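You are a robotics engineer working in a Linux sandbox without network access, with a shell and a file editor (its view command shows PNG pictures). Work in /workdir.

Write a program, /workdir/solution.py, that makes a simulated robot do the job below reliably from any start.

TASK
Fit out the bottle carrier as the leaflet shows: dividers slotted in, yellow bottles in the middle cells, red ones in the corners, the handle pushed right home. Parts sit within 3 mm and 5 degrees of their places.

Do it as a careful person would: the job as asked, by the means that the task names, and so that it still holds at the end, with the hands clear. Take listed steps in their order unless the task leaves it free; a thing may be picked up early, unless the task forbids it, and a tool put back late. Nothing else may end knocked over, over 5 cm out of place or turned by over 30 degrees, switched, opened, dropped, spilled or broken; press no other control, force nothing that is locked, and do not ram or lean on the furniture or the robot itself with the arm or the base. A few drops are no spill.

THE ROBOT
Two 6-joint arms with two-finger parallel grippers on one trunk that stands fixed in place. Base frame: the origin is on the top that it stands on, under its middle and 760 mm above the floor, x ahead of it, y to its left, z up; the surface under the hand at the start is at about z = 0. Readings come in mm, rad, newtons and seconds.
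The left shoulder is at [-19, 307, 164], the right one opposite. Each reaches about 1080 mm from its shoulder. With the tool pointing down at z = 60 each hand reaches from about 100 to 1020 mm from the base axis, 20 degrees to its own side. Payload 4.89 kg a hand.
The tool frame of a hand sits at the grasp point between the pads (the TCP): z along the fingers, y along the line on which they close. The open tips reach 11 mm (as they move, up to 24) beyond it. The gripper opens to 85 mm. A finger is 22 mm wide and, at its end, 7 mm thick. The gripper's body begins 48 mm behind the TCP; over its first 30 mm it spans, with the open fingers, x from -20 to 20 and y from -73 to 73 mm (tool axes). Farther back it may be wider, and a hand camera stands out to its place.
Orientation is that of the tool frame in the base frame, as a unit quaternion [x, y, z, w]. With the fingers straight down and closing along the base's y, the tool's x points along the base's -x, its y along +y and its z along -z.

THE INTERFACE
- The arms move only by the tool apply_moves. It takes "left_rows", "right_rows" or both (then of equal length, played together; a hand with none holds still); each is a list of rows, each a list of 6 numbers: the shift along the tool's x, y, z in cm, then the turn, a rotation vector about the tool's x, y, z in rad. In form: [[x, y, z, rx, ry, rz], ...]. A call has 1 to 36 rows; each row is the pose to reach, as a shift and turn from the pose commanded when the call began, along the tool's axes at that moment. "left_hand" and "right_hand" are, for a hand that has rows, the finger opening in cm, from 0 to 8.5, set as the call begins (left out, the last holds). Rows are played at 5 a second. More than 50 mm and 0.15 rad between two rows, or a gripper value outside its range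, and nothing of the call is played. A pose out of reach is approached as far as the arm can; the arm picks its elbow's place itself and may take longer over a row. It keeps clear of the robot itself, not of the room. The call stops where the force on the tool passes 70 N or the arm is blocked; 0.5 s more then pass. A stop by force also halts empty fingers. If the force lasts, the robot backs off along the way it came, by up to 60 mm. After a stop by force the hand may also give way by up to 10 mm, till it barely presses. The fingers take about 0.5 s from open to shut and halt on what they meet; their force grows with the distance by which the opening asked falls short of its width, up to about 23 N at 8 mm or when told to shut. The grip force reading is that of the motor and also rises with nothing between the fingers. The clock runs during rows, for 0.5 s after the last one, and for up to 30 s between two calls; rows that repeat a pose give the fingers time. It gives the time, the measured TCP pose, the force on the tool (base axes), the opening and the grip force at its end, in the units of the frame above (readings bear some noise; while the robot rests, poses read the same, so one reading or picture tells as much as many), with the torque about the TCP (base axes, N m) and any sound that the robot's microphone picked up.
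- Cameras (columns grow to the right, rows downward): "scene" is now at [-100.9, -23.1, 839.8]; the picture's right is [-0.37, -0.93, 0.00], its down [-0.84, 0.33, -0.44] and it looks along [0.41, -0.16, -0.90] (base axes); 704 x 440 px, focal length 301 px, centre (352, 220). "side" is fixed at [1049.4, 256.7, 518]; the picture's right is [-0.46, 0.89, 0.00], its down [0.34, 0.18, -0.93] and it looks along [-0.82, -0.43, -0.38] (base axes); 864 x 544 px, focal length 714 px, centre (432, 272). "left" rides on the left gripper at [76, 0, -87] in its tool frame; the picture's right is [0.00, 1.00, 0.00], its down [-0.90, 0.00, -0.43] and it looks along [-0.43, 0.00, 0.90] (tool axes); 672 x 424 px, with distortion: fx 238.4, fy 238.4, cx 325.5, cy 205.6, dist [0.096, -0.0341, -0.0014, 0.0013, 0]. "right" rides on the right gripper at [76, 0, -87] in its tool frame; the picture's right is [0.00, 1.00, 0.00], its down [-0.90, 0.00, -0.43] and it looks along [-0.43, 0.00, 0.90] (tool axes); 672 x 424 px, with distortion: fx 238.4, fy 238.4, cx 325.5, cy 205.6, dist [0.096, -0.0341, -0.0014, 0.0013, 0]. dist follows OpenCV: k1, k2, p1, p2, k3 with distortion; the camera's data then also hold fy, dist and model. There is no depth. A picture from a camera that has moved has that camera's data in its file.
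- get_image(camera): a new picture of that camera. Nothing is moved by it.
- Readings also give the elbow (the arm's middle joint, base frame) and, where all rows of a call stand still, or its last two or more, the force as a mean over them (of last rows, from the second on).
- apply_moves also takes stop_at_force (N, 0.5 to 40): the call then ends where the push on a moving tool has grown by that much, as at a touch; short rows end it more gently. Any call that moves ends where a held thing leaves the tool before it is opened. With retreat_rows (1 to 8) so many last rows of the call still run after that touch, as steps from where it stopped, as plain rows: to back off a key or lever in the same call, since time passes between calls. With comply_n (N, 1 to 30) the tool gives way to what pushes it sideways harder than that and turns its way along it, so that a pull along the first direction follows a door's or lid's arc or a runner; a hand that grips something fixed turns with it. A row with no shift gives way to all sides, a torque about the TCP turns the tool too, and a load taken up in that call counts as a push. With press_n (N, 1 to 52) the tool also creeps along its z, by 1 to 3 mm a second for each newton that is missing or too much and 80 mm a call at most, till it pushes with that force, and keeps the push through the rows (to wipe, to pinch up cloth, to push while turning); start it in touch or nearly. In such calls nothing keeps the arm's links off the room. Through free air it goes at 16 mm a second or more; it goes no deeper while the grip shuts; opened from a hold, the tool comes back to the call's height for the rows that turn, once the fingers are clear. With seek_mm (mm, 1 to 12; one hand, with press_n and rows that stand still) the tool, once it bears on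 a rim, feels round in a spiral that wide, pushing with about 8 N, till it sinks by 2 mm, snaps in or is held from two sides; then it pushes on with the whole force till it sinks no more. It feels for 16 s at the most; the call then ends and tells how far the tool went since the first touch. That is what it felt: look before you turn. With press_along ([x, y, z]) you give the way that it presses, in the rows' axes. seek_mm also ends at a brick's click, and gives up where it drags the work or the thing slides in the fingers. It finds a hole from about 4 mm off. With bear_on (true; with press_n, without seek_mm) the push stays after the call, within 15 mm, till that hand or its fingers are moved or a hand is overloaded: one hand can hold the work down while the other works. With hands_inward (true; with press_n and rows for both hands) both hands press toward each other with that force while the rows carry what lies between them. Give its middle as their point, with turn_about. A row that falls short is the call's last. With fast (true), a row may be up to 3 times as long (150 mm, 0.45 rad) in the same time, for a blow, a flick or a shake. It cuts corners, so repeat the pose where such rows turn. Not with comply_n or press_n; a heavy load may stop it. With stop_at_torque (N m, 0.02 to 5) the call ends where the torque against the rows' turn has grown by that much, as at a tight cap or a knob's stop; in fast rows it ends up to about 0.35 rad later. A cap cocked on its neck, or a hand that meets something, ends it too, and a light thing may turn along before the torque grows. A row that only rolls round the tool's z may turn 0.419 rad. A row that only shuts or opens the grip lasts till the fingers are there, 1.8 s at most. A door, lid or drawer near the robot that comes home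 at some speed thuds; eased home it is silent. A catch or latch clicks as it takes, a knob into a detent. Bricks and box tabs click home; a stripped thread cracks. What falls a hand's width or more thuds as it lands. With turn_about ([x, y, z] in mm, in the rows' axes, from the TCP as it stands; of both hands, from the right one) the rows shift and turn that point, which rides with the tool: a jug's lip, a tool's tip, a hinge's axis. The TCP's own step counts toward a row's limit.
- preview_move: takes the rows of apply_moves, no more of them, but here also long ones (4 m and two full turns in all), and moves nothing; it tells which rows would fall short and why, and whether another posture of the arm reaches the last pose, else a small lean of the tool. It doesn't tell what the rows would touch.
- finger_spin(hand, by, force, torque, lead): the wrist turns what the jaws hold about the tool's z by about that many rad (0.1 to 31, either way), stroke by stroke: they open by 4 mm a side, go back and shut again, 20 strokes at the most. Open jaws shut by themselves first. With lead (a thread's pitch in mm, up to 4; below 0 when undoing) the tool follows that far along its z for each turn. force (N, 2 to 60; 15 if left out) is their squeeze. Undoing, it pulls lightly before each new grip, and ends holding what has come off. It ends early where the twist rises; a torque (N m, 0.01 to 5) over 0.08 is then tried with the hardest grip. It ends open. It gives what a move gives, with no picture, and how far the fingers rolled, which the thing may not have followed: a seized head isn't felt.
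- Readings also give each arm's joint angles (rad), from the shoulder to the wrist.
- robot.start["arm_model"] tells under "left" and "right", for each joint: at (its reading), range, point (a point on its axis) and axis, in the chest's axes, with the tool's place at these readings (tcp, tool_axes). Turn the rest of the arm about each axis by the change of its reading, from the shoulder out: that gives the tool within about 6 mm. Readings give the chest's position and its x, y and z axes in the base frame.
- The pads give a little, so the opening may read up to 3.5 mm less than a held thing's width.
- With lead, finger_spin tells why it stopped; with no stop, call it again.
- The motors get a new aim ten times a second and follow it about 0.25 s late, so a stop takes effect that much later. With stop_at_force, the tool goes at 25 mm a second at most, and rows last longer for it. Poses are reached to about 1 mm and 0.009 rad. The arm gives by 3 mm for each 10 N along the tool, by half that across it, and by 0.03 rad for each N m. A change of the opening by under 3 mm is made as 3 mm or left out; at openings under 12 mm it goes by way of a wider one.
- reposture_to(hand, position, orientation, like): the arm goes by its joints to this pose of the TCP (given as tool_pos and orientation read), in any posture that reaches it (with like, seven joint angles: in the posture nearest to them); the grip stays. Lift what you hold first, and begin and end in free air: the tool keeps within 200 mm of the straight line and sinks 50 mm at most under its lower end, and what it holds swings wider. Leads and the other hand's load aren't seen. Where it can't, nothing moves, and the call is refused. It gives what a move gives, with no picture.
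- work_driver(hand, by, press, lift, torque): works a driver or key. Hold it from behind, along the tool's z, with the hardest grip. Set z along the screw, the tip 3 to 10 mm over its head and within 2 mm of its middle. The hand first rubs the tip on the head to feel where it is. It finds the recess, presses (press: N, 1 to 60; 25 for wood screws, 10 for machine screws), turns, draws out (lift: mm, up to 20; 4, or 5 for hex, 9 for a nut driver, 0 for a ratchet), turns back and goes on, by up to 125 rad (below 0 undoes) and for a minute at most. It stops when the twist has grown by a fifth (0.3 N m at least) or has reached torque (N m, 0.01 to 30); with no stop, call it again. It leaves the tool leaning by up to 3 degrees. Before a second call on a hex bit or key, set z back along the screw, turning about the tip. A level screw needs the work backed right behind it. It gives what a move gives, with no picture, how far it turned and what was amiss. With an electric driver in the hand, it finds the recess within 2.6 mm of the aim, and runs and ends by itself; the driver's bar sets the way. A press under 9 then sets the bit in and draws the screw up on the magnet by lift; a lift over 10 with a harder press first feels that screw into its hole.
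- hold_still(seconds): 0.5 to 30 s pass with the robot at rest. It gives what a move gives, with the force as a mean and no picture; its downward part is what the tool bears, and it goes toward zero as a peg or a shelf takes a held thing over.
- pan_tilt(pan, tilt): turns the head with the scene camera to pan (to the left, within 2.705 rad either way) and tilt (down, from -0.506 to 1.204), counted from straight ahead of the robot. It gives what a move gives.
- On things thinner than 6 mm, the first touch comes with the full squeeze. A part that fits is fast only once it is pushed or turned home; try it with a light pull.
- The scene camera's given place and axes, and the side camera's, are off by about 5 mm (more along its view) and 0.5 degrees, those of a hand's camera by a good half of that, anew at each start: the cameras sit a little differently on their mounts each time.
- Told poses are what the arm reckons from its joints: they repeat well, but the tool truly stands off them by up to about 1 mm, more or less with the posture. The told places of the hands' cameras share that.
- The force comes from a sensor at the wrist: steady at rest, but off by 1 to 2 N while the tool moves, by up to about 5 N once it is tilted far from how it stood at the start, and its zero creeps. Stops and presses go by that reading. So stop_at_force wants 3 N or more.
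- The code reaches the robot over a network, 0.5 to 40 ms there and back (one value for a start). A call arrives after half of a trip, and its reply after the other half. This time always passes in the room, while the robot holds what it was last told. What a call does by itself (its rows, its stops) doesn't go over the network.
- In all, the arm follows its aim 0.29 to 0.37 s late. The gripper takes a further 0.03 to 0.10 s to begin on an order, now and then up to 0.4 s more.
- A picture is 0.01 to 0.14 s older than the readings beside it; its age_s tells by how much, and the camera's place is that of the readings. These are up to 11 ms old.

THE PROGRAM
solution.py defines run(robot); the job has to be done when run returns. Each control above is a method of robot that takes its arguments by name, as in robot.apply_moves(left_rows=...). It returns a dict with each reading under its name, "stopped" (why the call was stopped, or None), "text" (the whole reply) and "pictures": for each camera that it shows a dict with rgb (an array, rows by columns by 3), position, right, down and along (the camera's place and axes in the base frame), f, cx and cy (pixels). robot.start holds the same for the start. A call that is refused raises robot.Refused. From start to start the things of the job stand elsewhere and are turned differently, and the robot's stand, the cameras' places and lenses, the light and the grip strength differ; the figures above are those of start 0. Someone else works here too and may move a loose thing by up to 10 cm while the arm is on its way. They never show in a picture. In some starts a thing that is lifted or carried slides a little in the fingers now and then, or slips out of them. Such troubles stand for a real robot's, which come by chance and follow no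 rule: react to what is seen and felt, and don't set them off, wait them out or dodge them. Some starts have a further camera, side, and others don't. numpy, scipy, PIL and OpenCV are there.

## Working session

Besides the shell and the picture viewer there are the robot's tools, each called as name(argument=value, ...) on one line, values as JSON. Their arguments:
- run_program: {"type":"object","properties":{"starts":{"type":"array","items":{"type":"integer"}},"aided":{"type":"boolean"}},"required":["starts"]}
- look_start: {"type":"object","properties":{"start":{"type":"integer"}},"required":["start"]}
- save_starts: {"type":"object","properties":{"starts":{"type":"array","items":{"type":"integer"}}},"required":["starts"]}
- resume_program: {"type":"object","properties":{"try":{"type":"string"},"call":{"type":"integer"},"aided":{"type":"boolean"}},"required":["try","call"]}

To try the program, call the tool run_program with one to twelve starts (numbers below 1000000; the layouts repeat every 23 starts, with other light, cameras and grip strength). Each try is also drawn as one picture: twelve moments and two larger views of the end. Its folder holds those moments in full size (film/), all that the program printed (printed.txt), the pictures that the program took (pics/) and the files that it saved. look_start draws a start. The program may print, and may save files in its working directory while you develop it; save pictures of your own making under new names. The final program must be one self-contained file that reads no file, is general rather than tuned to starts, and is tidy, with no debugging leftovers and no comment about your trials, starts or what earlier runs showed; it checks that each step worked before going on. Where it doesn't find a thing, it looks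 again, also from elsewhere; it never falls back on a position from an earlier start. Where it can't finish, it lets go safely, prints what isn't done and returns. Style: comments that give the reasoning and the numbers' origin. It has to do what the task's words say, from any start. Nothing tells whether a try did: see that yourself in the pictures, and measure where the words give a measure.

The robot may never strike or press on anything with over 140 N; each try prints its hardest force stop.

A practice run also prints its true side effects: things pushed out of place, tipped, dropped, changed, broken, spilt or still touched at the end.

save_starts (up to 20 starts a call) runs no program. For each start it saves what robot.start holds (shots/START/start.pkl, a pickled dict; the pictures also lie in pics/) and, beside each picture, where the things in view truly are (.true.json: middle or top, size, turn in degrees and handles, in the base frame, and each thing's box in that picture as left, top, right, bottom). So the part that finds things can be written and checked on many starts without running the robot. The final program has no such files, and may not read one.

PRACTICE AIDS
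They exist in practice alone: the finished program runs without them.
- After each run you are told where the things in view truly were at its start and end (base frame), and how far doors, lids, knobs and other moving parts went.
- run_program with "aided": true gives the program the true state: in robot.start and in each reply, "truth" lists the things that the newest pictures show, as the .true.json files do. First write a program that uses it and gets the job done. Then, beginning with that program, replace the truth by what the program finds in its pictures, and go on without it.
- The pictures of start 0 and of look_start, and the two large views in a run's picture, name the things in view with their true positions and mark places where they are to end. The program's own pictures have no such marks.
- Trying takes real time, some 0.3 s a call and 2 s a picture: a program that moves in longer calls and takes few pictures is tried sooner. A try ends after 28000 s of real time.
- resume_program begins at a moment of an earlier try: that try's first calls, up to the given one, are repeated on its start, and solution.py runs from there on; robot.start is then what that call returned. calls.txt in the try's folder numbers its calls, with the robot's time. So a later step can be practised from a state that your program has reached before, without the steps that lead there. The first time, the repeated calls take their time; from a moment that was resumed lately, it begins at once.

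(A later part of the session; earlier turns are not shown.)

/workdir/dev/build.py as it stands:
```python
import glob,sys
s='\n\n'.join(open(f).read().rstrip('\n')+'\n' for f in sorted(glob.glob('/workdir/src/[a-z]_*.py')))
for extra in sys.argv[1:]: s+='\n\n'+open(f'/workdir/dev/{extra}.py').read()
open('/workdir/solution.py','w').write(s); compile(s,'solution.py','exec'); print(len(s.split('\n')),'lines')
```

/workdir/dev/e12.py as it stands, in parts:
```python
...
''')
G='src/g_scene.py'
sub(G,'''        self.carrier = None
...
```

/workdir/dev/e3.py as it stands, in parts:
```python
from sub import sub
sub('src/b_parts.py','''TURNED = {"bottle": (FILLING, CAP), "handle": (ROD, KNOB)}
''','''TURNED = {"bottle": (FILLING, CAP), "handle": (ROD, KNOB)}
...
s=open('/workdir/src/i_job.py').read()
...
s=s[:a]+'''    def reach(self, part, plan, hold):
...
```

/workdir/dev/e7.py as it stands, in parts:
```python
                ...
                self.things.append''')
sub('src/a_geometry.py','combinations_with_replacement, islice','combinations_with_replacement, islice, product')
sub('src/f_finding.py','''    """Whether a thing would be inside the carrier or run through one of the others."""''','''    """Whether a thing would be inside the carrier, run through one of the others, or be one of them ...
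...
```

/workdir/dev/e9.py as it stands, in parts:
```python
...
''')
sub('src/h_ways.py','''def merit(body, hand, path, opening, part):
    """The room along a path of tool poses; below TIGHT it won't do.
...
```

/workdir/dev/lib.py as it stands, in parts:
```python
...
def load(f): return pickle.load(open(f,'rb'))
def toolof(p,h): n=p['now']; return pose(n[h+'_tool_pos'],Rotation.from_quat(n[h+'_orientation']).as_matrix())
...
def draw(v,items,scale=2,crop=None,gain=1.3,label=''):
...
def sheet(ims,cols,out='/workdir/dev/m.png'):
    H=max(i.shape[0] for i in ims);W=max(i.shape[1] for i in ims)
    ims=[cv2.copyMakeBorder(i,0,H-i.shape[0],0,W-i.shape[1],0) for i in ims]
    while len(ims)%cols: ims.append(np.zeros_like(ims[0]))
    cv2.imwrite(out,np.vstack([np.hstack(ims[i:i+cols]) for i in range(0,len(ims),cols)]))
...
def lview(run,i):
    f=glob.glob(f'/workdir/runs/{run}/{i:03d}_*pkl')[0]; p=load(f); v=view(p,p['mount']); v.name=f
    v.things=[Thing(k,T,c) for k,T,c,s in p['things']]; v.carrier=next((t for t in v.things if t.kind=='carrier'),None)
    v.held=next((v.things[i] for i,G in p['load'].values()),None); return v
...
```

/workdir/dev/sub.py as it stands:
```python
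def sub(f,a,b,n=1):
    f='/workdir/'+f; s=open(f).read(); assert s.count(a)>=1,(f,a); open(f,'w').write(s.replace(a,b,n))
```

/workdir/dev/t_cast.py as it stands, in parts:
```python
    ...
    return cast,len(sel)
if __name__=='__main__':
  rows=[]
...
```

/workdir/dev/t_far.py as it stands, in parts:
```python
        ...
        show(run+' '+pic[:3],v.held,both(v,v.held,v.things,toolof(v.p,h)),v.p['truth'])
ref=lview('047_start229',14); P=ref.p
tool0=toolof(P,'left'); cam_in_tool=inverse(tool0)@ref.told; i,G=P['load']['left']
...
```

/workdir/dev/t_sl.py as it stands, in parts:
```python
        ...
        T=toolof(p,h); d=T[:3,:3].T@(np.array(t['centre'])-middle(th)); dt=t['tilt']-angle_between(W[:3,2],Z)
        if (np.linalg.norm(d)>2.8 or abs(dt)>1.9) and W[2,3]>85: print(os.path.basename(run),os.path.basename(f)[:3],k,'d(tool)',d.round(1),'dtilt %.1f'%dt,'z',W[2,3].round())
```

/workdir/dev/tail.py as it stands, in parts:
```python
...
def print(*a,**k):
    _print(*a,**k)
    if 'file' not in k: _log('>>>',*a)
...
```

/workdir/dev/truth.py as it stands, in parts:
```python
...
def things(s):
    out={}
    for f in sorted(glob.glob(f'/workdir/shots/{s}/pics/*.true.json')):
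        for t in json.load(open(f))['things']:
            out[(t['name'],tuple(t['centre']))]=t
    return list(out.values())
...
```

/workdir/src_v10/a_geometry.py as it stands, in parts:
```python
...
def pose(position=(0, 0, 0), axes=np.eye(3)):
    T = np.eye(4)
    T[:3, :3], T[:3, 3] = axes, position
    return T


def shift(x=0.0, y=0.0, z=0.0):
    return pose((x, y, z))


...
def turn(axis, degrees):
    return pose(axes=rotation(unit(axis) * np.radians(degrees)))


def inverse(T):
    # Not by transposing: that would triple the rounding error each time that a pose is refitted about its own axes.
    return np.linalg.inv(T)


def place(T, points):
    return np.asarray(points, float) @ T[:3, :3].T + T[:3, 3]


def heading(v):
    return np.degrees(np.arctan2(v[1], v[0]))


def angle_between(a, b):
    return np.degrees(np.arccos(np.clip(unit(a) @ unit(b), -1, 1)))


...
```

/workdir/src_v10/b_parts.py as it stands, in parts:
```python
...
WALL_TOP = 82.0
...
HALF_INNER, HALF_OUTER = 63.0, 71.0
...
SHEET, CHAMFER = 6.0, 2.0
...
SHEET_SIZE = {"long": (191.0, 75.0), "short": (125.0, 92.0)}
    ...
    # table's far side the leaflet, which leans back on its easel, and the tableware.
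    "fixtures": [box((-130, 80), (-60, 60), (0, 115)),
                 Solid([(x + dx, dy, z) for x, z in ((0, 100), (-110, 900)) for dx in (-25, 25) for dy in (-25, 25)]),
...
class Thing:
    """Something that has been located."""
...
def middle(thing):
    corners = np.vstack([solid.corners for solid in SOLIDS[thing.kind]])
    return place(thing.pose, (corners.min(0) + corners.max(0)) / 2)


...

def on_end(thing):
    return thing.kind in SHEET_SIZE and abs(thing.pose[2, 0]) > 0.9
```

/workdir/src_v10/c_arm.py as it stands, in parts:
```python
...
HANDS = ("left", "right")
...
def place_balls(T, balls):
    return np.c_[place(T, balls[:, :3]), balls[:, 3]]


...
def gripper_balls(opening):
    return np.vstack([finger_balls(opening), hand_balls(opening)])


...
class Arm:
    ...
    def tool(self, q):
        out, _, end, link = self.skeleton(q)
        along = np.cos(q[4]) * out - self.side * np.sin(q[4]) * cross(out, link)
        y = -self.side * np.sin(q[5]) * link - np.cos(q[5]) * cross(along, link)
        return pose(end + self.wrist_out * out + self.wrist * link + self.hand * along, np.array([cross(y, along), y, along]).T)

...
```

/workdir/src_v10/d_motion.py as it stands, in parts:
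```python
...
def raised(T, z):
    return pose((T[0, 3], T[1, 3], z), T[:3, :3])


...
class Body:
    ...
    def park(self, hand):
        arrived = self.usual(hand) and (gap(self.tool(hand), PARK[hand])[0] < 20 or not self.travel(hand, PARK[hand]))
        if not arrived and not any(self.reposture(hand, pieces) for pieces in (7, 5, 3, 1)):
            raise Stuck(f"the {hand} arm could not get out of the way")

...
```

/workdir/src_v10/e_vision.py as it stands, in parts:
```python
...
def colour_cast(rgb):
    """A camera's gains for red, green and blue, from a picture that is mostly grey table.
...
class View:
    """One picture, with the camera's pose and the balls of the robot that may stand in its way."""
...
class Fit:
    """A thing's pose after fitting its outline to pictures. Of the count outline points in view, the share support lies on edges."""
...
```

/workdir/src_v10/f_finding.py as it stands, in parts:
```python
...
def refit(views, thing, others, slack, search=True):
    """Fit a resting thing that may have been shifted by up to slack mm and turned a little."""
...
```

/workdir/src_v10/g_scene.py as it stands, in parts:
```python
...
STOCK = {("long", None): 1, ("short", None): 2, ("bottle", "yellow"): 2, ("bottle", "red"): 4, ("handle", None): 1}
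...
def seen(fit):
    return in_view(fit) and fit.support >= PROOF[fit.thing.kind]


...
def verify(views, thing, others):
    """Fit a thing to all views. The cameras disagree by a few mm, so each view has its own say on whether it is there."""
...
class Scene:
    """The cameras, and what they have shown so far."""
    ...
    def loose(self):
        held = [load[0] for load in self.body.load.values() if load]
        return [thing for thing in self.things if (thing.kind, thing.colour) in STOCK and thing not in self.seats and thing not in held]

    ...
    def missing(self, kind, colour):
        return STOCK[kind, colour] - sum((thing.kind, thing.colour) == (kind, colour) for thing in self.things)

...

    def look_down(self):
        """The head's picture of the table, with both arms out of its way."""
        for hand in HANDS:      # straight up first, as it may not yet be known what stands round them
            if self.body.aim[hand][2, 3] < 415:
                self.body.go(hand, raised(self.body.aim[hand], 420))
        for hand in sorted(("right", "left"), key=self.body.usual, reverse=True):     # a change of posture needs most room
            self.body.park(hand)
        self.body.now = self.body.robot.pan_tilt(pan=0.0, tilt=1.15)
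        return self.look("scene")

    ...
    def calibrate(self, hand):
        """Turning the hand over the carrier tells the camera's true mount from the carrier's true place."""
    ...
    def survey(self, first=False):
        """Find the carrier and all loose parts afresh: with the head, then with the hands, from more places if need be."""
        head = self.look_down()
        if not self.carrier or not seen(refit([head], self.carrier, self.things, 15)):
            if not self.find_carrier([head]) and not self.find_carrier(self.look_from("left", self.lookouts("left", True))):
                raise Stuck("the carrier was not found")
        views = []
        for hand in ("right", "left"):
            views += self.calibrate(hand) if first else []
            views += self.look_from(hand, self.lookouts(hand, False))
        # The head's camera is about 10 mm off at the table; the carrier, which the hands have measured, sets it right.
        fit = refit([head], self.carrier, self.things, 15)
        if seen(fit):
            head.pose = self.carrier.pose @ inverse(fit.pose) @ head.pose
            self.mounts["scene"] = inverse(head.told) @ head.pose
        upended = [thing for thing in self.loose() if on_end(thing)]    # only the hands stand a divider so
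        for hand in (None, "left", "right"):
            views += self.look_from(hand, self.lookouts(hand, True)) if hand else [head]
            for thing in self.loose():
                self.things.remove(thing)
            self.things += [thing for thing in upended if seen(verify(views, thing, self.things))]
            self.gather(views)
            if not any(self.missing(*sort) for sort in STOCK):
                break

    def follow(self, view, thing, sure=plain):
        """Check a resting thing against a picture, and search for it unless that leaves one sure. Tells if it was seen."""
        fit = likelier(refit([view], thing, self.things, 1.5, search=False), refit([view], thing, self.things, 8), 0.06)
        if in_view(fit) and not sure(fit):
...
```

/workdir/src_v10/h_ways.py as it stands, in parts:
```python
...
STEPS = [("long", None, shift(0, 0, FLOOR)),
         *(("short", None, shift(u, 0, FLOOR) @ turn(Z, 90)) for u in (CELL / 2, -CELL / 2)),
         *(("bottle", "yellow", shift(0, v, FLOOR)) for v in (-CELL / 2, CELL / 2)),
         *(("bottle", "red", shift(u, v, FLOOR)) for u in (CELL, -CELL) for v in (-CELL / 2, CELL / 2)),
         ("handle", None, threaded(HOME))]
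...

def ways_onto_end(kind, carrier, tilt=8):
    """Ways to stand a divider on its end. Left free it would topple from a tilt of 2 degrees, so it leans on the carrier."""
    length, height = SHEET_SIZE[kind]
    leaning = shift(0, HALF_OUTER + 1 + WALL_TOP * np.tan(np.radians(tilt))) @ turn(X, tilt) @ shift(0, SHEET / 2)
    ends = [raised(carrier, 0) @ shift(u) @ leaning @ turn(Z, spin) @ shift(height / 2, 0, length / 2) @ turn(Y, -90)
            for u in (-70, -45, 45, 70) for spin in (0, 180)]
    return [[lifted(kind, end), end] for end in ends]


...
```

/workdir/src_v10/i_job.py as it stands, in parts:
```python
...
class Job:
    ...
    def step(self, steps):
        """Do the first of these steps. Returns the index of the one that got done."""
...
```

```bash
cd /workdir; for d in runs/05[01]_*; do echo $d $(ls $d/pics | grep png | sed -n 5,15p | tr '\n' ' ') $(wc -l < $d/printed.txt); done
```

```text
runs/050_start301 007_scene.png 009_right.png 012_right.png 015_right.png 017_right.png 020_right.png 024_left.png 026_left.png 029_left.png 031_left.png 034_left.png 1
runs/050_start318 007_scene.png 009_right.png 012_right.png 015_right.png 017_right.png 020_right.png 024_left.png 026_left.png 029_left.png 031_left.png 034_left.png 1
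runs/050_start335 007_scene.png 009_right.png 012_right.png 015_right.png 017_right.png 020_right.png 024_left.png 026_left.png 029_left.png 031_left.png 034_left.png 1
runs/050_start352 007_scene.png 009_right.png 012_right.png 015_right.png 017_right.png 020_right.png 024_left.png 026_left.png 029_left.png 031_left.png 034_left.png 1
runs/050_start369 007_scene.png 009_right.png 012_right.png 015_right.png 017_right.png 020_right.png 024_left.png 026_left.png 029_left.png 031_left.png 034_left.png 1
runs/050_start386 007_scene.png 009_right.png 012_right.png 015_right.png 017_right.png 020_right.png 024_left.png 026_left.png 029_left.png 031_left.png 034_left.png 1
runs/050_start403 007_scene.png 009_right.png 012_right.png 015_right.png 017_right.png 020_right.png 024_left.png 026_left.png 029_left.png 031_left.png 034_left.png 1
runs/050_start420 007_scene.png 009_right.png 012_right.png 015_right.png 017_right.png 020_right.png 024_left.png 026_left.png 029_left.png 031_left.png 034_left.png 15
runs/050_start437 007_scene.png 009_right.png 012_right.png 015_right.png 017_right.png 020_right.png 024_left.png 026_left.png 029_left.png 031_left.png 034_left.png 1
runs/050_start454 007_scene.png 009_right.png 012_right.png 015_right.png 017_right.png 020_right.png 024_left.png 026_left.png 029_left.png 031_left.png 034_left.png 2
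runs/050_start471 007_scene.png 009_right.png 012_right.png 015_right.png 017_right.png 020_right.png 024_left.png 026_left.png 029_left.png 031_left.png 034_left.png 2
runs/050_start488 007_scene.png 009_right.png 012_right.png 015_right.png 017_right.png 020_right.png 024_left.png 026_left.png 029_left.png 031_left.png 034_left.png 1
runs/051_start420 007_scene.png 009_right.png 012_right.png 015_right.png 017_right.png 020_right.png 024_left.png 026_left.png 029_left.png 031_left.png 034_left.png 1
runs/051_start505 007_scene.png 009_right.png 012_right.png 015_right.png 017_right.png 020_right.png 024_left.png 026_left.png 029_left.png 031_left.png 034_left.png 1
runs/051_start522 007_scene.png 009_right.png 012_right.png 015_right.png 017_right.png 020_right.png 024_left.png 026_left.png 029_left.png 031_left.png 034_left.png 2
runs/051_start539 007_scene.png 009_right.png 012_right.png 015_right.png 017_right.png 020_right.png 024_left.png 026_left.png 029_left.png 031_left.png 034_left.png 1
runs/051_start556 007_scene.png 009_right.png 012_right.png 015_right.png 017_right.png 020_right.png 024_left.png 026_left.png 029_left.png 031_left.png 034_left.png 1
runs/051_start573 007_scene.png 009_right.png 012_right.png 015_right.png 017_right.png 020_right.png 024_left.png 026_left.png 029_left.png 031_left.png 034_left.png 1
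runs/051_start590 007_scene.png 009_right.png 012_right.png 015_right.png 017_right.png 020_right.png 024_left.png 026_left.png 029_left.png 031_left.png 034_left.png 1
runs/051_start607 007_scene.png 009_right.png 012_right.png 015_right.png 017_right.png 020_right.png 024_left.png 026_left.png 029_left.png 031_left.png 034_left.png 1
runs/051_start624 007_scene.png 009_right.png 012_right.png 015_right.png 017_right.png 020_right.png 024_left.png 026_left.png 029_left.png 031_left.png 034_left.png 2
runs/051_start641 007_scene.png 009_right.png 012_right.png 015_right.png 017_right.png 020_right.png 024_left.png 026_left.png 029_left.png 031_left.png 034_left.png 15
runs/051_start658 007_scene.png 009_right.png 012_right.png 015_right.png 017_right.png 020_right.png 024_left.png 026_left.png 029_left.png 031_left.png 034_left.png 1
runs/051_start675 007_scene.png 009_right.png 012_right.png 015_right.png 017_right.png 020_right.png 024_left.png 026_left.png 029_left.png 031_left.png 034_left.png 1
```

```bash
cd /workdir/dev; cat > e1.py <<'EOF'
from sub import sub
sub('src/b_parts.py','''def on_end(thing):''','''def leaning(kind, carrier, u, tilt, spin):
    """The pose of a divider that stands on its end and rests on the top of the carrier's far wall, at u along that."""
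    length, height = SHEET_SIZE[kind]
    foot = shift(u, HALF_OUTER + 1 + WALL_TOP * np.tan(np.radians(tilt))) @ turn(X, tilt) @ shift(0, SHEET / 2)
    return raised(carrier, 0) @ foot @ turn(Z, spin) @ shift(height / 2, 0, length / 2) @ turn(Y, -90)


def on_end(thing):''')
sub('src/b_parts.py','abs(thing.pose[2, 0]) > 0.9','abs(thing.pose[2, 0]) > 0.8')
sub('src/h_ways.py','''def ways_onto_end(kind, carrier, tilt=8):
    """Ways to stand a divider on its end. Left free it would topple from a tilt of 2 degrees, so it leans on the carrier."""
    length, height = SHEET_SIZE[kind]
    leaning = shift(0, HALF_OUTER + 1 + WALL_TOP * np.tan(np.radians(tilt))) @ turn(X, tilt) @ shift(0, SHEET / 2)
    ends = [raised(carrier, 0) @ shift(u) @ leaning @ turn(Z, spin) @ shift(height / 2, 0, length / 2) @ turn(Y, -90)
            for u in (-70, -45, 45, 70) for spin in (0, 180)]
''','''def ways_onto_end(kind, carrier):
    """Ways to stand a divider on its end. Left free it would topple from a tilt of 2 degrees, so it leans on the carrier."""
    ends = [leaning(kind, carrier, u, 8, spin) for u in (-70, -45, 45, 70) for spin in (0, 180)]
''')
sub('src/g_scene.py','''    def look_down(self):''','''    def find_leaning(self, views, kind):
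        """The best fit of a divider on its end against the carrier's far wall, where it may stay if it is dropped beside it."""
        rim = self.carrier.pose @ shift(0, HALF_OUTER, WALL_TOP)
        guesses = [Thing(kind, leaning(kind, self.carrier.pose, *how)) for how in product((-60, 0, 60), (8, 16, 24, 32), (0, 180))]
        fits = [Fit(views, guess, self.things, (35, 3, 2, 5, 0, 4), rim @ shift(place(inverse(rim), middle(guess))[0])) for guess in guesses]
        best = max(fits, key=lambda fit: fit.support * fit.count)
        return verify(views, Thing(kind, best.pose), self.things)

    def look_down(self):''')
EOF
python e1.py; grep -n "def raised" -A4 ../src/*.py; grep -n "on_end" ../src/*.py
cat > t_lean.py <<'EOF'
from lib import *
import json, types
ref=lview('047_start229',14); CAM=inverse(toolof(ref.p,'left'))@ref.told
class R:
    def __init__(s,run):
        s.run=run; s.casts={}; s.M={}
        for c,k in (('right',9),('left',24),('scene',7)): s.casts[c]=colour_cast(s.pic(k)[0]['rgb'])
        s.fix=Thing('fixtures',np.eye(4))
        # carrier from the tool poses of calibration
        v=s.view(24); s.car=Thing('carrier',pose((*v.tool[:2,3],0))@turn(Z,-90))
        for h,ks in (('right',(9,12,15)),('left',(24,26,29))):
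            r=calibrate([s.view(k) for k in ks],s.car,[s.fix,s.car]); s.M[h]=r[0]
        s.car.pose=r[1]
    def pic(s,k):
        f=glob.glob(f'/workdir/runs/{s.run}/pics/{k:03d}_*.png')[0]; j=json.load(open(f[:-3]+'json'))
        return dict(j,rgb=cv2.imread(f)[:,:,::-1].copy()),f.split('_')[-1][:-4]
    def view(s,k,w=50):
        p,c=s.pic(k); v=View(dict(p,rgb=p['rgb']/s.casts[c]),s.M.get(c,np.eye(4)),np.zeros((0,4))); v.p=p; v.name=str(k)
        if c!='scene':
            v.tool=v.told@inverse(CAM)
            b=place_balls(v.tool,gripper_balls(w)); v.blockers=b[np.linalg.norm(b[:,:3]-v.told[:3,3],axis=1)>b[:,3]+30]
        else:
            fit=refit([v],s.car,[s.fix,s.car],15); v.pose=s.car.pose@inverse(fit.pose)@v.pose
        return v
    def find(s,ks,kind,seats=()):
        sc=types.SimpleNamespace(carrier=s.car,things=[s.fix,s.car]+[Thing(k,s.car.pose@T) for k,c,T in seats])
        V=[s.view(k) for k in ks]; t=time.time(); f=Scene.find_leaning(sc,V,kind)
        loc=inverse(s.car.pose)@f.pose
        print(s.run,ks[0],len(ks),kind,'support %.2f count %d'%(f.support,f.count),'middle',middle(Thing(kind,f.pose)).round(1),'tilt %.1f'%angle_between(f.pose[:3,0],Z),'y',loc[:3,1].round(2),'%.1fs'%(time.time()-t),flush=True)
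        return V,f,sc
if __name__=='__main__':
    r=R('051_start641')
    V,f,sc=r.find((169,171,174,176,167),'short',STEPS[:2])
    sheet([draw(v,[(Thing('short',f.pose),sc.things)],scale=1.5,gain=1) for v in V],2)
    r.find((169,171,174,176,167,179,181,183,185,189,191,193,195),'short',STEPS[:2])
    r.find((206,208,211,213,204),'short',STEPS[:2])
    r.find((169,171,174,176,167),'long',STEPS[:2])
    r.find((140,142,145,147,138),'short',STEPS[:2])
    r.find((140,142,145,147,138),'long',STEPS[:2])
EOF
python t_lean.py
```

```text
../src/d_motion.py:15:def raised(T, z):
../src/d_motion.py-16-    return pose((T[0, 3], T[1, 3], z), T[:3, :3])
../src/d_motion.py-17-
../src/d_motion.py-18-
../src/d_motion.py-19-def between(A, B, share):
../src/b_parts.py:99:def on_end(thing):
../src/g_scene.py:168:        upended = [thing for thing in self.loose() if on_end(thing)]    # only the hands stand a divider so
../src/g_scene.py:202:            if thing is not part and not on_end(thing) and np.linalg.norm((middle(thing) - middle(part))[:2]) < 200:
../src/g_scene.py:204:        return on_end(part) or self.follow(view, part)
../src/i_job.py:293:        if not (on_end(part) or upend() or (self.drag(part, roomiest) and upend())):
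051_start641 169 5 short support 0.69 count 740 middle [308.7 -69.3  60.4] tilt 22.7 y [-0.   -0.92 -0.39] 4.1s
051_start641 169 13 short support 0.71 count 2162 middle [308.9 -69.3  59.6] tilt 23.2 y [ 0.01 -0.92 -0.39] 16.5s
051_start641 206 5 short support 0.72 count 740 middle [308.9 -69.   58.6] tilt 22.9 y [ 0.   -0.92 -0.39] 3.9s
051_start641 169 5 long support 0.40 count 944 middle [294.7 -77.6  88.9] tilt 24.0 y [ 0.02 -0.91 -0.41] 5.1s
051_start641 140 5 short support 0.41 count 709 middle [299.  -63.6  61.6] tilt 0.9 y [ 0.08 -1.   -0.01] 4.0s
051_start641 140 5 long support 0.24 count 996 middle [ 295.3 -140.9   81.3] tilt 28.8 y [-0.01  0.88  0.48] 5.0s
```

View /workdir/dev/m.png

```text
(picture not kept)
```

```bash
cd /workdir/dev; cat > t_lean2.py <<'EOF'
from t_lean import *
for run in sys.argv[1:]:
    try:
        r=R(run)
        r.find((9,12,15,17,20,24,26,29,31,34,7),'short')
        r.find((17,20,31,34,7),'short'); r.find((17,20,31,34,7),'long')
    except Exception as e: print(run,'err',e)
EOF
export OMP_NUM_THREADS=1 OPENBLAS_NUM_THREADS=1
(python t_lean2.py 051_start420 051_start505 051_start522 051_start539 051_start556 > l1.txt &  python t_lean2.py 051_start573 051_start590 051_start607 051_start624 051_start658 > l2.txt; wait); cat l1.txt l2.txt
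```

```text
051_start420 9 11 short support 0.30 count 1648 middle [ 319.2 -102.9   51.8] tilt 30.6 y [0.   0.86 0.51] 8.3s
051_start420 17 5 short support 0.38 count 765 middle [299.8 -99.5  61.2] tilt 2.2 y [ 0.02 -1.   -0.04] 4.4s
051_start420 17 5 long support 0.24 count 996 middle [296.1 -88.1  95.1] tilt 6.2 y [-0.03  0.99  0.11] 5.3s
051_start505 9 11 short support 0.27 count 1509 middle [ 313.8 -104.    61.1] tilt 27.8 y [0.   0.88 0.47] 8.5s
051_start505 17 5 short support 0.34 count 489 middle [290.7 -57.6  61.2] tilt 2.5 y [ 0.01 -1.   -0.04] 3.9s
051_start505 17 5 long support 0.25 count 908 middle [292.5 -59.   87.4] tilt 28.4 y [-0.02  0.88  0.48] 4.9s
051_start522 9 11 short support 0.25 count 1509 middle [307.3 -52.1  57.8] tilt 26.8 y [0.   0.89 0.45] 7.9s
051_start522 17 5 short support 0.38 count 766 middle [299.2 -57.9  60.9] tilt 2.5 y [-0.    1.    0.04] 4.3s
051_start522 17 5 long support 0.24 count 800 middle [290.1  23.5  94.1] tilt 2.1 y [ 0.02 -1.   -0.04] 5.2s
051_start539 9 11 short support 0.25 count 1591 middle [ 308.7 -101.7   58.6] tilt 28.7 y [0.   0.88 0.48] 7.0s
051_start539 17 5 short support 0.35 count 771 middle [ 300.3 -101.6   61.4] tilt 2.0 y [0.01 1.   0.04] 4.1s
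051_start539 17 5 long support 0.23 count 987 middle [295.5 -86.9  95.6] tilt 6.3 y [-0.02 -0.99 -0.11] 5.5s
051_start556 9 11 short support 0.32 count 1655 middle [ 317.8 -102.9   52.1] tilt 29.7 y [-0.    0.87  0.5 ] 7.4s
051_start556 17 5 short support 0.38 count 758 middle [298.5 -99.5  61.5] tilt 2.8 y [0.01 1.   0.05] 4.3s
051_start556 17 5 long support 0.19 count 998 middle [296.1 -83.6  92.6] tilt 11.8 y [-0.06 -0.98 -0.21] 5.6s
051_start573 9 11 short support 0.30 count 1661 middle [ 319.2 -102.9   53.7] tilt 30.8 y [0.   0.86 0.51] 8.7s
051_start573 17 5 short support 0.39 count 762 middle [ 299.1 -101.1   61.3] tilt 1.6 y [0.   1.   0.03] 4.9s
051_start573 17 5 long support 0.21 count 900 middle [ 287.5 -175.1   85.4] tilt 27.9 y [-0.1   0.88  0.47] 6.2s
051_start590 9 11 short support 0.33 count 1659 middle [319.4 -51.7  51.5] tilt 31.2 y [0.01 0.86 0.52] 9.1s
051_start590 17 5 short support 0.43 count 772 middle [298.6 -51.3  60.9] tilt 2.4 y [ 0.   -1.   -0.04] 5.2s
051_start590 17 5 long support 0.31 count 984 middle [297.6 -47.5  94.3] tilt 1.5 y [0.05 1.   0.03] 5.6s
051_start607 9 11 short support 0.31 count 1641 middle [319.6  -7.9  52. ] tilt 30.8 y [-0.    0.86  0.51] 7.1s
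051_start607 17 5 short support 0.36 count 742 middle [299.6 -13.9  61.1] tilt 2.3 y [-0.   -1.   -0.04] 4.0s
051_start607 17 5 long support 0.19 count 873 middle [288.7 -68.9  85.6] tilt 27.9 y [-0.09 -0.88 -0.47] 5.2s
051_start624 9 11 short support 0.32 count 1654 middle [ 319.2 -102.8   52.3] tilt 30.2 y [0.   0.86 0.5 ] 8.8s
051_start624 17 5 short support 0.36 count 642 middle [291.4 -55.1  61.2] tilt 2.6 y [-0.01  1.    0.05] 4.3s
051_start624 17 5 long support 0.29 count 972 middle [295.  -85.   95.3] tilt 4.8 y [-0.04 -1.   -0.08] 5.3s
051_start658 9 11 short support 0.31 count 1625 middle [318.5  -3.4  52.1] tilt 29.9 y [0.01 0.87 0.5 ] 8.3s
051_start658 17 5 short support 0.38 count 570 middle [292.4 -14.3  61.4] tilt 2.5 y [0.01 1.   0.04] 4.3s
051_start658 17 5 long support 0.26 count 965 middle [295.   -0.8  94.7] tilt 5.1 y [0.04 1.   0.09] 5.3s
```

```bash
cd /workdir/dev; cat > e2.py <<'EOF'
from sub import sub
sub('src/g_scene.py','''    def find_leaning(self, views, kind):
        """The best fit of a divider on its end against the carrier's far wall, where it may stay if it is dropped beside it."""
        rim = self.carrier.pose @ shift(0, HALF_OUTER, WALL_TOP)
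        guesses = [Thing(kind, leaning(kind, self.carrier.pose, *how)) for how in product((-60, 0, 60), (8, 16, 24, 32), (0, 180))]
        fits = [Fit(views, guess, self.things, (35, 3, 2, 5, 0, 4), rim @ shift(place(inverse(rim), middle(guess))[0])) for guess in guesses]
        best = max(fits, key=lambda fit: fit.support * fit.count)
        return verify(views, Thing(kind, best.pose), self.things)
''','''    def gather_leaning(self, views, kind):
        """Add a divider that has dropped onto its end beside the carrier, and stays there at up to about 35 degrees."""
        where = self.carrier.pose
        fits = [Fit(views, Thing(kind, leaning(kind, where, u, tilt, spin)), self.things, (35, 3, 2, 5, 0, 4),
                    where @ shift(u, HALF_OUTER, WALL_TOP)) for u, tilt, spin in product((-60, 0, 60), (8, 16, 24, 32), (0, 180))]
        fit = verify(views, Thing(kind, max(fits, key=lambda some: some.support * some.count).pose), self.things)
        if seen(fit):
            self.things.append(Thing(kind, fit.pose))
''')
sub('src/g_scene.py','''if on_end(thing)]    # only the hands stand a divider so''','''if on_end(thing)]    # no pattern from above shows these''')
sub('src/g_scene.py','''            if not any(self.missing(*sort) for sort in STOCK):
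                break
''','''            if not any(self.missing(*sort) for sort in STOCK):
                break
        for kind in SHEET_SIZE:
            if self.missing(kind, None):
                self.gather_leaning(views, kind)
''')
EOF
python e2.py; sed -n 1,60p ../src/d_motion.py; grep -n "class Body" -A32 ../src/d_motion.py
```

```text
# ------------------------------------------------------------------ moving

# A parked hand is high up and points ahead, which keeps its whole arm out of the other one's way.
PARK = {hand: hand_down((400, 286 * SIDE[hand], 730), 0, -60) for hand in HANDS}
ARM_GAP = 55.0          # the controller halts when the model's balls of the two arms are 36 mm apart
SELF_GAP = 25.0         # between hand or load and their own arm, whose shoulder stands up to 10 mm beyond its balls
LINK_GAP = 15.0         # forearm and wrist keep this much more from things than the hand, as no sensor tells their touch
HEIGHTS = (300, 350, 410, 480, 560)     # of the tool, for ways over things


class Stuck(Exception):
    """The job cannot go on from here."""


def raised(T, z):
    return pose((T[0, 3], T[1, 3], z), T[:3, :3])


def between(A, B, share):
    turned = rotation(share * rotation_vector(A[:3, :3].T @ B[:3, :3]))
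    return pose(A[:3, 3] + share * (B[:3, 3] - A[:3, 3]), A[:3, :3] @ turned)


def straight(A, B, count):
    return [between(A, B, share) for share in np.linspace(0, 1, count)]


def distinct(poses):
    return [poses[0], *(B for A, B in zip(poses, poses[1:]) if max(gap(A, B)) > 0.01)]


def level_swing(arm, A, B):
    """A straight way from A to B (a function of the share covered) that turns about the vertical, so that a load stays
    upright. It turns whichever way the wrist's range allows. None if neither does."""
    least = (heading(B[:3, 1]) - heading(A[:3, 1]) + 180) % 360 - 180
    for yaw in (least, least - np.copysign(360, least)):
        def at(share):
            axes = (turn(Z, share * yaw) @ between(A, turn(Z, -yaw) @ B, share))[:3, :3]
            return pose(A[:3, 3] + share * (B - A)[:3, 3], axes)

        joints = [arm.joints(at(share)) for share in np.linspace(0, 1, 25)]
        if all(q is not None for q in joints) and np.abs(np.diff(joints, axis=0)).max() < 1:
            return at
    return None


def glide(arm, A, B, step=45.0, twist=7.5, loaded=False):
    """Poses from A to B, at most step mm and twist degrees apart, that start and end gently. None if out of reach.

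    A short way is straight. A long one with an empty hand is even in the joints, which keeps it within their ranges."""
    qa, qb = arm.joints(A), arm.joints(B, spare=0.7)
    if qa is None or qb is None:
        return None
    if gap(A, B)[1] < 35 and np.linalg.norm((B - A)[:2, 3]) < 180 and abs(qb[5] - qa[5]) < 2:
        at, shares = partial(between, A, B), np.linspace(0, 1, 2)
    else:
        at, shares = level_swing(arm, A, B) if loaded else lambda share: arm.tool(qa + share * (qb - qa)), np.linspace(0, 1, 25)
    if at is None:
        return None
    coarse = [at(share) for share in shares]
99:class Body:
100-    """The two arms. Long moves are checked against the things that are known before they are played."""
101-
102-    def __init__(self, robot):
103-        self.robot, self.now = robot, robot.start
104-        self.arms = {hand: Arm(hand, self.now["arm_model"][hand], np.array(self.now["chest position"])) for hand in HANDS}
105-        self.aim = {hand: self.tool(hand) for hand in HANDS}    # the commanded pose, from which rows count
106-        self.things = []                                        # all that has been located
107-        self.shunned = []                                       # tool poses short of which the fingers met something
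108-        self.load = {hand: None for hand in HANDS}              # (thing, the tool's pose in the thing's frame)
109-        self.parked = {hand: np.vstack([*arm.links(arm.joints(PARK[hand])), place_balls(PARK[hand], gripper_balls(85))])
110-                       for hand, arm in self.arms.items()}
111-
112-    def tool(self, hand):
113-        return pose(self.now[hand + "_tool_pos"], Rotation.from_quat(self.now[hand + "_orientation"]).as_matrix())
114-
115-    def width(self, hand):
116-        return self.now[hand + "_width"]
117-
118-    def joints(self, hand):
119-        return np.delete(self.now[hand + "_joint angles"], 2)   # the third entry is a dummy
120-
121-    def balls(self, hand):
122-        """The whole arm as it stands."""
123-        return np.vstack([*self.arms[hand].links(self.joints(hand)), place_balls(self.tool(hand), gripper_balls(self.width(hand)))])
124-
125-    def room(self, hand, poses, opening, load=None, but=(), ground=0.0, need=-np.inf, other=None, fitting=False):
126-        """The least clearance of the arm, its hand and its load over these tool poses; gives up below need.
127-
128-        The other arm counts as parked, unless its balls are given. A load that is being fitted has only the robot to avoid."""
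129-        things = [thing for thing in self.things if thing not in but and not (load and thing is load[0])]
130-        other = self.parked[OTHER[hand]] if other is None else other
131-        own = bare = gripper_balls(opening)
```

save_starts(starts=[641])

```text
shots/641: start.pkl, pics/000_scene.true.json, pics/000_right.true.json, pics/000_left.true.json, pics/000_side.true.json
```

```bash
cd /workdir/dev; cat > e3.py <<'EOF'
from sub import sub
sub('src/d_motion.py','''def raised(T, z):
    return pose((T[0, 3], T[1, 3], z), T[:3, :3])


''','')
sub('src/a_geometry.py','''def heading(v):''','''def raised(T, z):
    return pose((T[0, 3], T[1, 3], z), T[:3, :3])


def heading(v):''')
EOF
python e3.py
python - <<'EOF'
import pickle
st=pickle.load(open('/workdir/shots/641/start.pkl','rb'))
open('/workdir/dev/r641.py','w').write(f'''_ARM={st['arm_model']!r}
def run(robot):
    robot.start={{**robot.start,'arm_model':_ARM}}
    job=Job(robot); s=job.scene
    s.carrier=Thing('carrier',pose((225,-117,0))@turn(Z,-90)); s.things.append(s.carrier)
    for k,c,seat in STEPS[:2]:
        t=Thing(k,s.carrier.pose@seat); s.things.append(t); s.seats[t]=seat
    s.survey(first=True)
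    for t in s.loose(): print(t.kind,t.colour,middle(t).round(1),on_end(t))
    print('done',job.step(STEPS[2:]))
    for hand in HANDS: job.body.park(hand)
''')
EOF
python build.py r641
```

```text
1982 lines
```

resume_program(try="051_start641", call=135)

```text
start 641: the program ran to its end; ended at 743 s after 102 calls; force stops 0; side effects: none; picture: runs/053_start641/film.png
truly, at the start (base frame, mm): long divider middle [385.0, 146.0, 52.0], turned -92.0 degrees; short divider middle [263.0, 161.0, 60.0], turned -2.0 degrees; short divider middle [259.0, 71.0, 60.0], turned -2.0 degrees; carrier handle middle [159.0, 154.0, 31.0], turned 178.0 degrees; small red bottle middle [311.0, -397.0, 97.0], turned -104.0 degrees; small yellow bottle middle [316.0, -485.0, 97.0], turned -87.0 degrees; small red bottle middle [307.0, -309.0, 97.0], turned -71.0 degrees; small red bottle middle [222.0, -490.0, 97.0], turned -104.0 degrees; small yellow bottle middle [213.0, -314.0, 97.0], turned -87.0 degrees; small red bottle middle [217.0, -402.0, 97.0], turned -70.0 degrees; bottle carrier middle [225.0, -117.0, 110.0], turned -90.0 degrees; glass middle [574.0, 112.0, 45.0], turned -171.0 degrees; bottle board middle [264.0, -400.0, 7.0], turned -87.0 degrees; water carafe middle [610.0, 228.0, 105.0], turned 180.0 degrees; bottle carrier leaflet middle [546.0, -434.0, 133.0], turned -88.0 degrees; divider board middle [280.0, 150.0, 19.0], turned -92.0 degrees
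truly, at the end (base frame, mm): long divider middle [222.0, -118.0, 46.0], turned -89.0 degrees; short divider middle [221.0, -85.0, 54.0], turned -179.0 degrees; short divider middle [223.0, -151.0, 54.0], turned 1.0 degrees; carrier handle middle [159.0, 153.0, 31.0], turned 178.0 degrees; small red bottle middle [311.0, -397.0, 97.0], turned -104.0 degrees; small yellow bottle middle [316.0, -485.0, 97.0], turned -87.0 degrees; small red bottle middle [307.0, -309.0, 97.0], turned -71.0 degrees; small red bottle middle [222.0, -490.0, 97.0], turned -104.0 degrees; small yellow bottle middle [213.0, -314.0, 97.0], turned -87.0 degrees; small red bottle middle [217.0, -402.0, 97.0], turned -70.0 degrees
bottle red [ 221.1 -489.2   96.3] False
bottle red [ 307.4 -309.    96.1] False
bottle red [ 217.3 -401.2   96.6] False
bottle red [ 311.2 -396.9   96.4] False
bottle yellow [ 213.1 -313.5   96.5] False
bottle yellow [ 315.2 -484.9   96.6] False
handle None [158.  154.6  31.1] False
short None [308.8 -69.6  58.9] True
The short divider: it has been moved. Looking again.
done 0
```

View /workdir/runs/053_start641/film.png

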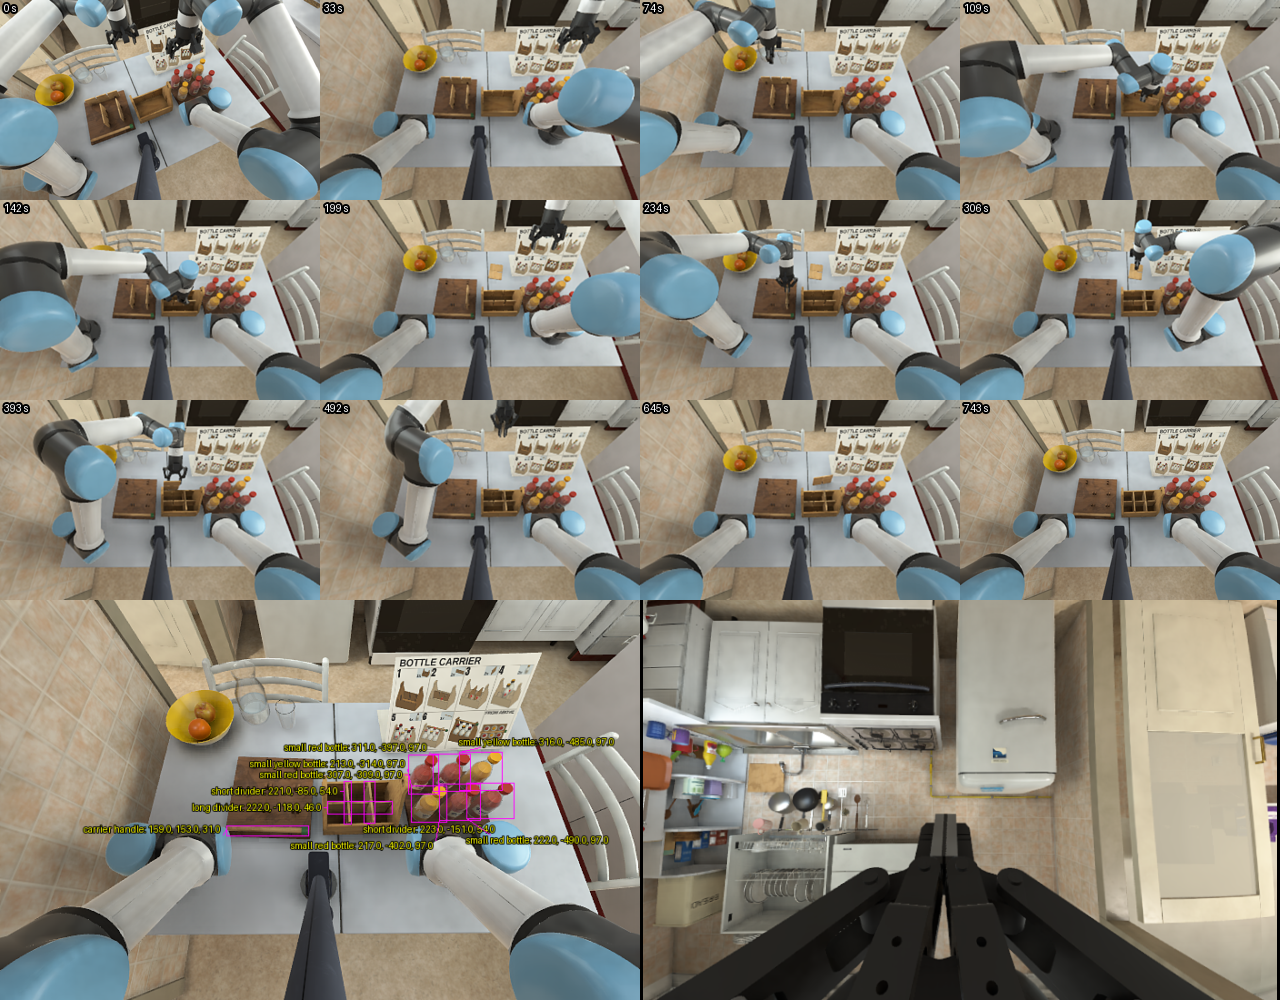

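```bash
cd /workdir/dev; python build.py; ls ../runs/053_start641/pics | grep png | tr '\n' ' '
```

```text
1969 lines
170_scene.png 172_right.png 174_right.png 176_right.png 178_right.png 180_right.png 184_left.png 186_left.png 188_left.png 190_left.png 192_left.png 195_left.png 197_left.png 199_left.png 201_left.png 205_right.png 207_right.png 209_right.png 211_right.png 215_left.png 217_left.png 223_left.png 225_left.png 232_right.png 237_scene.png 239_right.png 241_right.png 244_left.png 246_left.png 249_right.png 252_right.png 257_right.png 259_right.png 261_right.png 263_right.png 266_right.png 269_right.png 
```

```bash
cd /workdir; cp solution.py solution_v11.py; cp -r src src_v11; diff solution_v10.py solution.py; tail -5 solution.py
```

```text
56a57,60
> def raised(T, z):
>     return pose((T[0, 3], T[1, 3], z), T[:3, :3])
> 
> 
215a220,226
> def leaning(kind, carrier, u, tilt, spin):
>     """The pose of a divider that stands on its end and rests on the top of the carrier's far wall, at u along that."""
>     length, height = SHEET_SIZE[kind]
>     foot = shift(u, HALF_OUTER + 1 + WALL_TOP * np.tan(np.radians(tilt))) @ turn(X, tilt) @ shift(0, SHEET / 2)
>     return raised(carrier, 0) @ foot @ turn(Z, spin) @ shift(height / 2, 0, length / 2) @ turn(Y, -90)
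> 
> 
217c228
<     return thing.kind in SHEET_SIZE and abs(thing.pose[2, 0]) > 0.9
---
>     return thing.kind in SHEET_SIZE and abs(thing.pose[2, 0]) > 0.8
398,401d408
< def raised(T, z):
<     return pose((T[0, 3], T[1, 3], z), T[:3, :3])
< 
< 
1215a1223,1231
>     def gather_leaning(self, views, kind):
>         """Add a divider that has dropped onto its end beside the carrier, and stays there at up to about 35 degrees."""
>         where = self.carrier.pose
>         fits = [Fit(views, Thing(kind, leaning(kind, where, u, tilt, spin)), self.things, (35, 3, 2, 5, 0, 4),
>                     where @ shift(u, HALF_OUTER, WALL_TOP)) for u, tilt, spin in product((-60, 0, 60), (8, 16, 24, 32), (0, 180))]
>         fit = verify(views, Thing(kind, max(fits, key=lambda some: some.support * some.count).pose), self.things)
>         if seen(fit):
>             self.things.append(Thing(kind, fit.pose))
> 
1271c1287
<         upended = [thing for thing in self.loose() if on_end(thing)]    # only the hands stand a divider so
---
>         upended = [thing for thing in self.loose() if on_end(thing)]    # no pattern from above shows these
1279a1296,1298
>         for kind in SHEET_SIZE:
>             if self.missing(kind, None):
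>                 self.gather_leaning(views, kind)
1433c1452
< def ways_onto_end(kind, carrier, tilt=8):
---
> def ways_onto_end(kind, carrier):
1435,1438c1454
<     length, height = SHEET_SIZE[kind]
<     leaning = shift(0, HALF_OUTER + 1 + WALL_TOP * np.tan(np.radians(tilt))) @ turn(X, tilt) @ shift(0, SHEET / 2)
<     ends = [raised(carrier, 0) @ shift(u) @ leaning @ turn(Z, spin) @ shift(height / 2, 0, length / 2) @ turn(Y, -90)
<             for u in (-70, -45, 45, 70) for spin in (0, 180)]
---
>     ends = [leaning(kind, carrier, u, 8, spin) for u in (-70, -45, 45, 70) for spin in (0, 180)]
            job.body.park(hand)
    except (Stuck, robot.Refused) as trouble:
        print(f"Stopped: {trouble}.")
        job.let_go()
    print("Not done: " + ", ".join(name(*step[:2]) for step in left) + "." if left else "The carrier is fitted out.")
```

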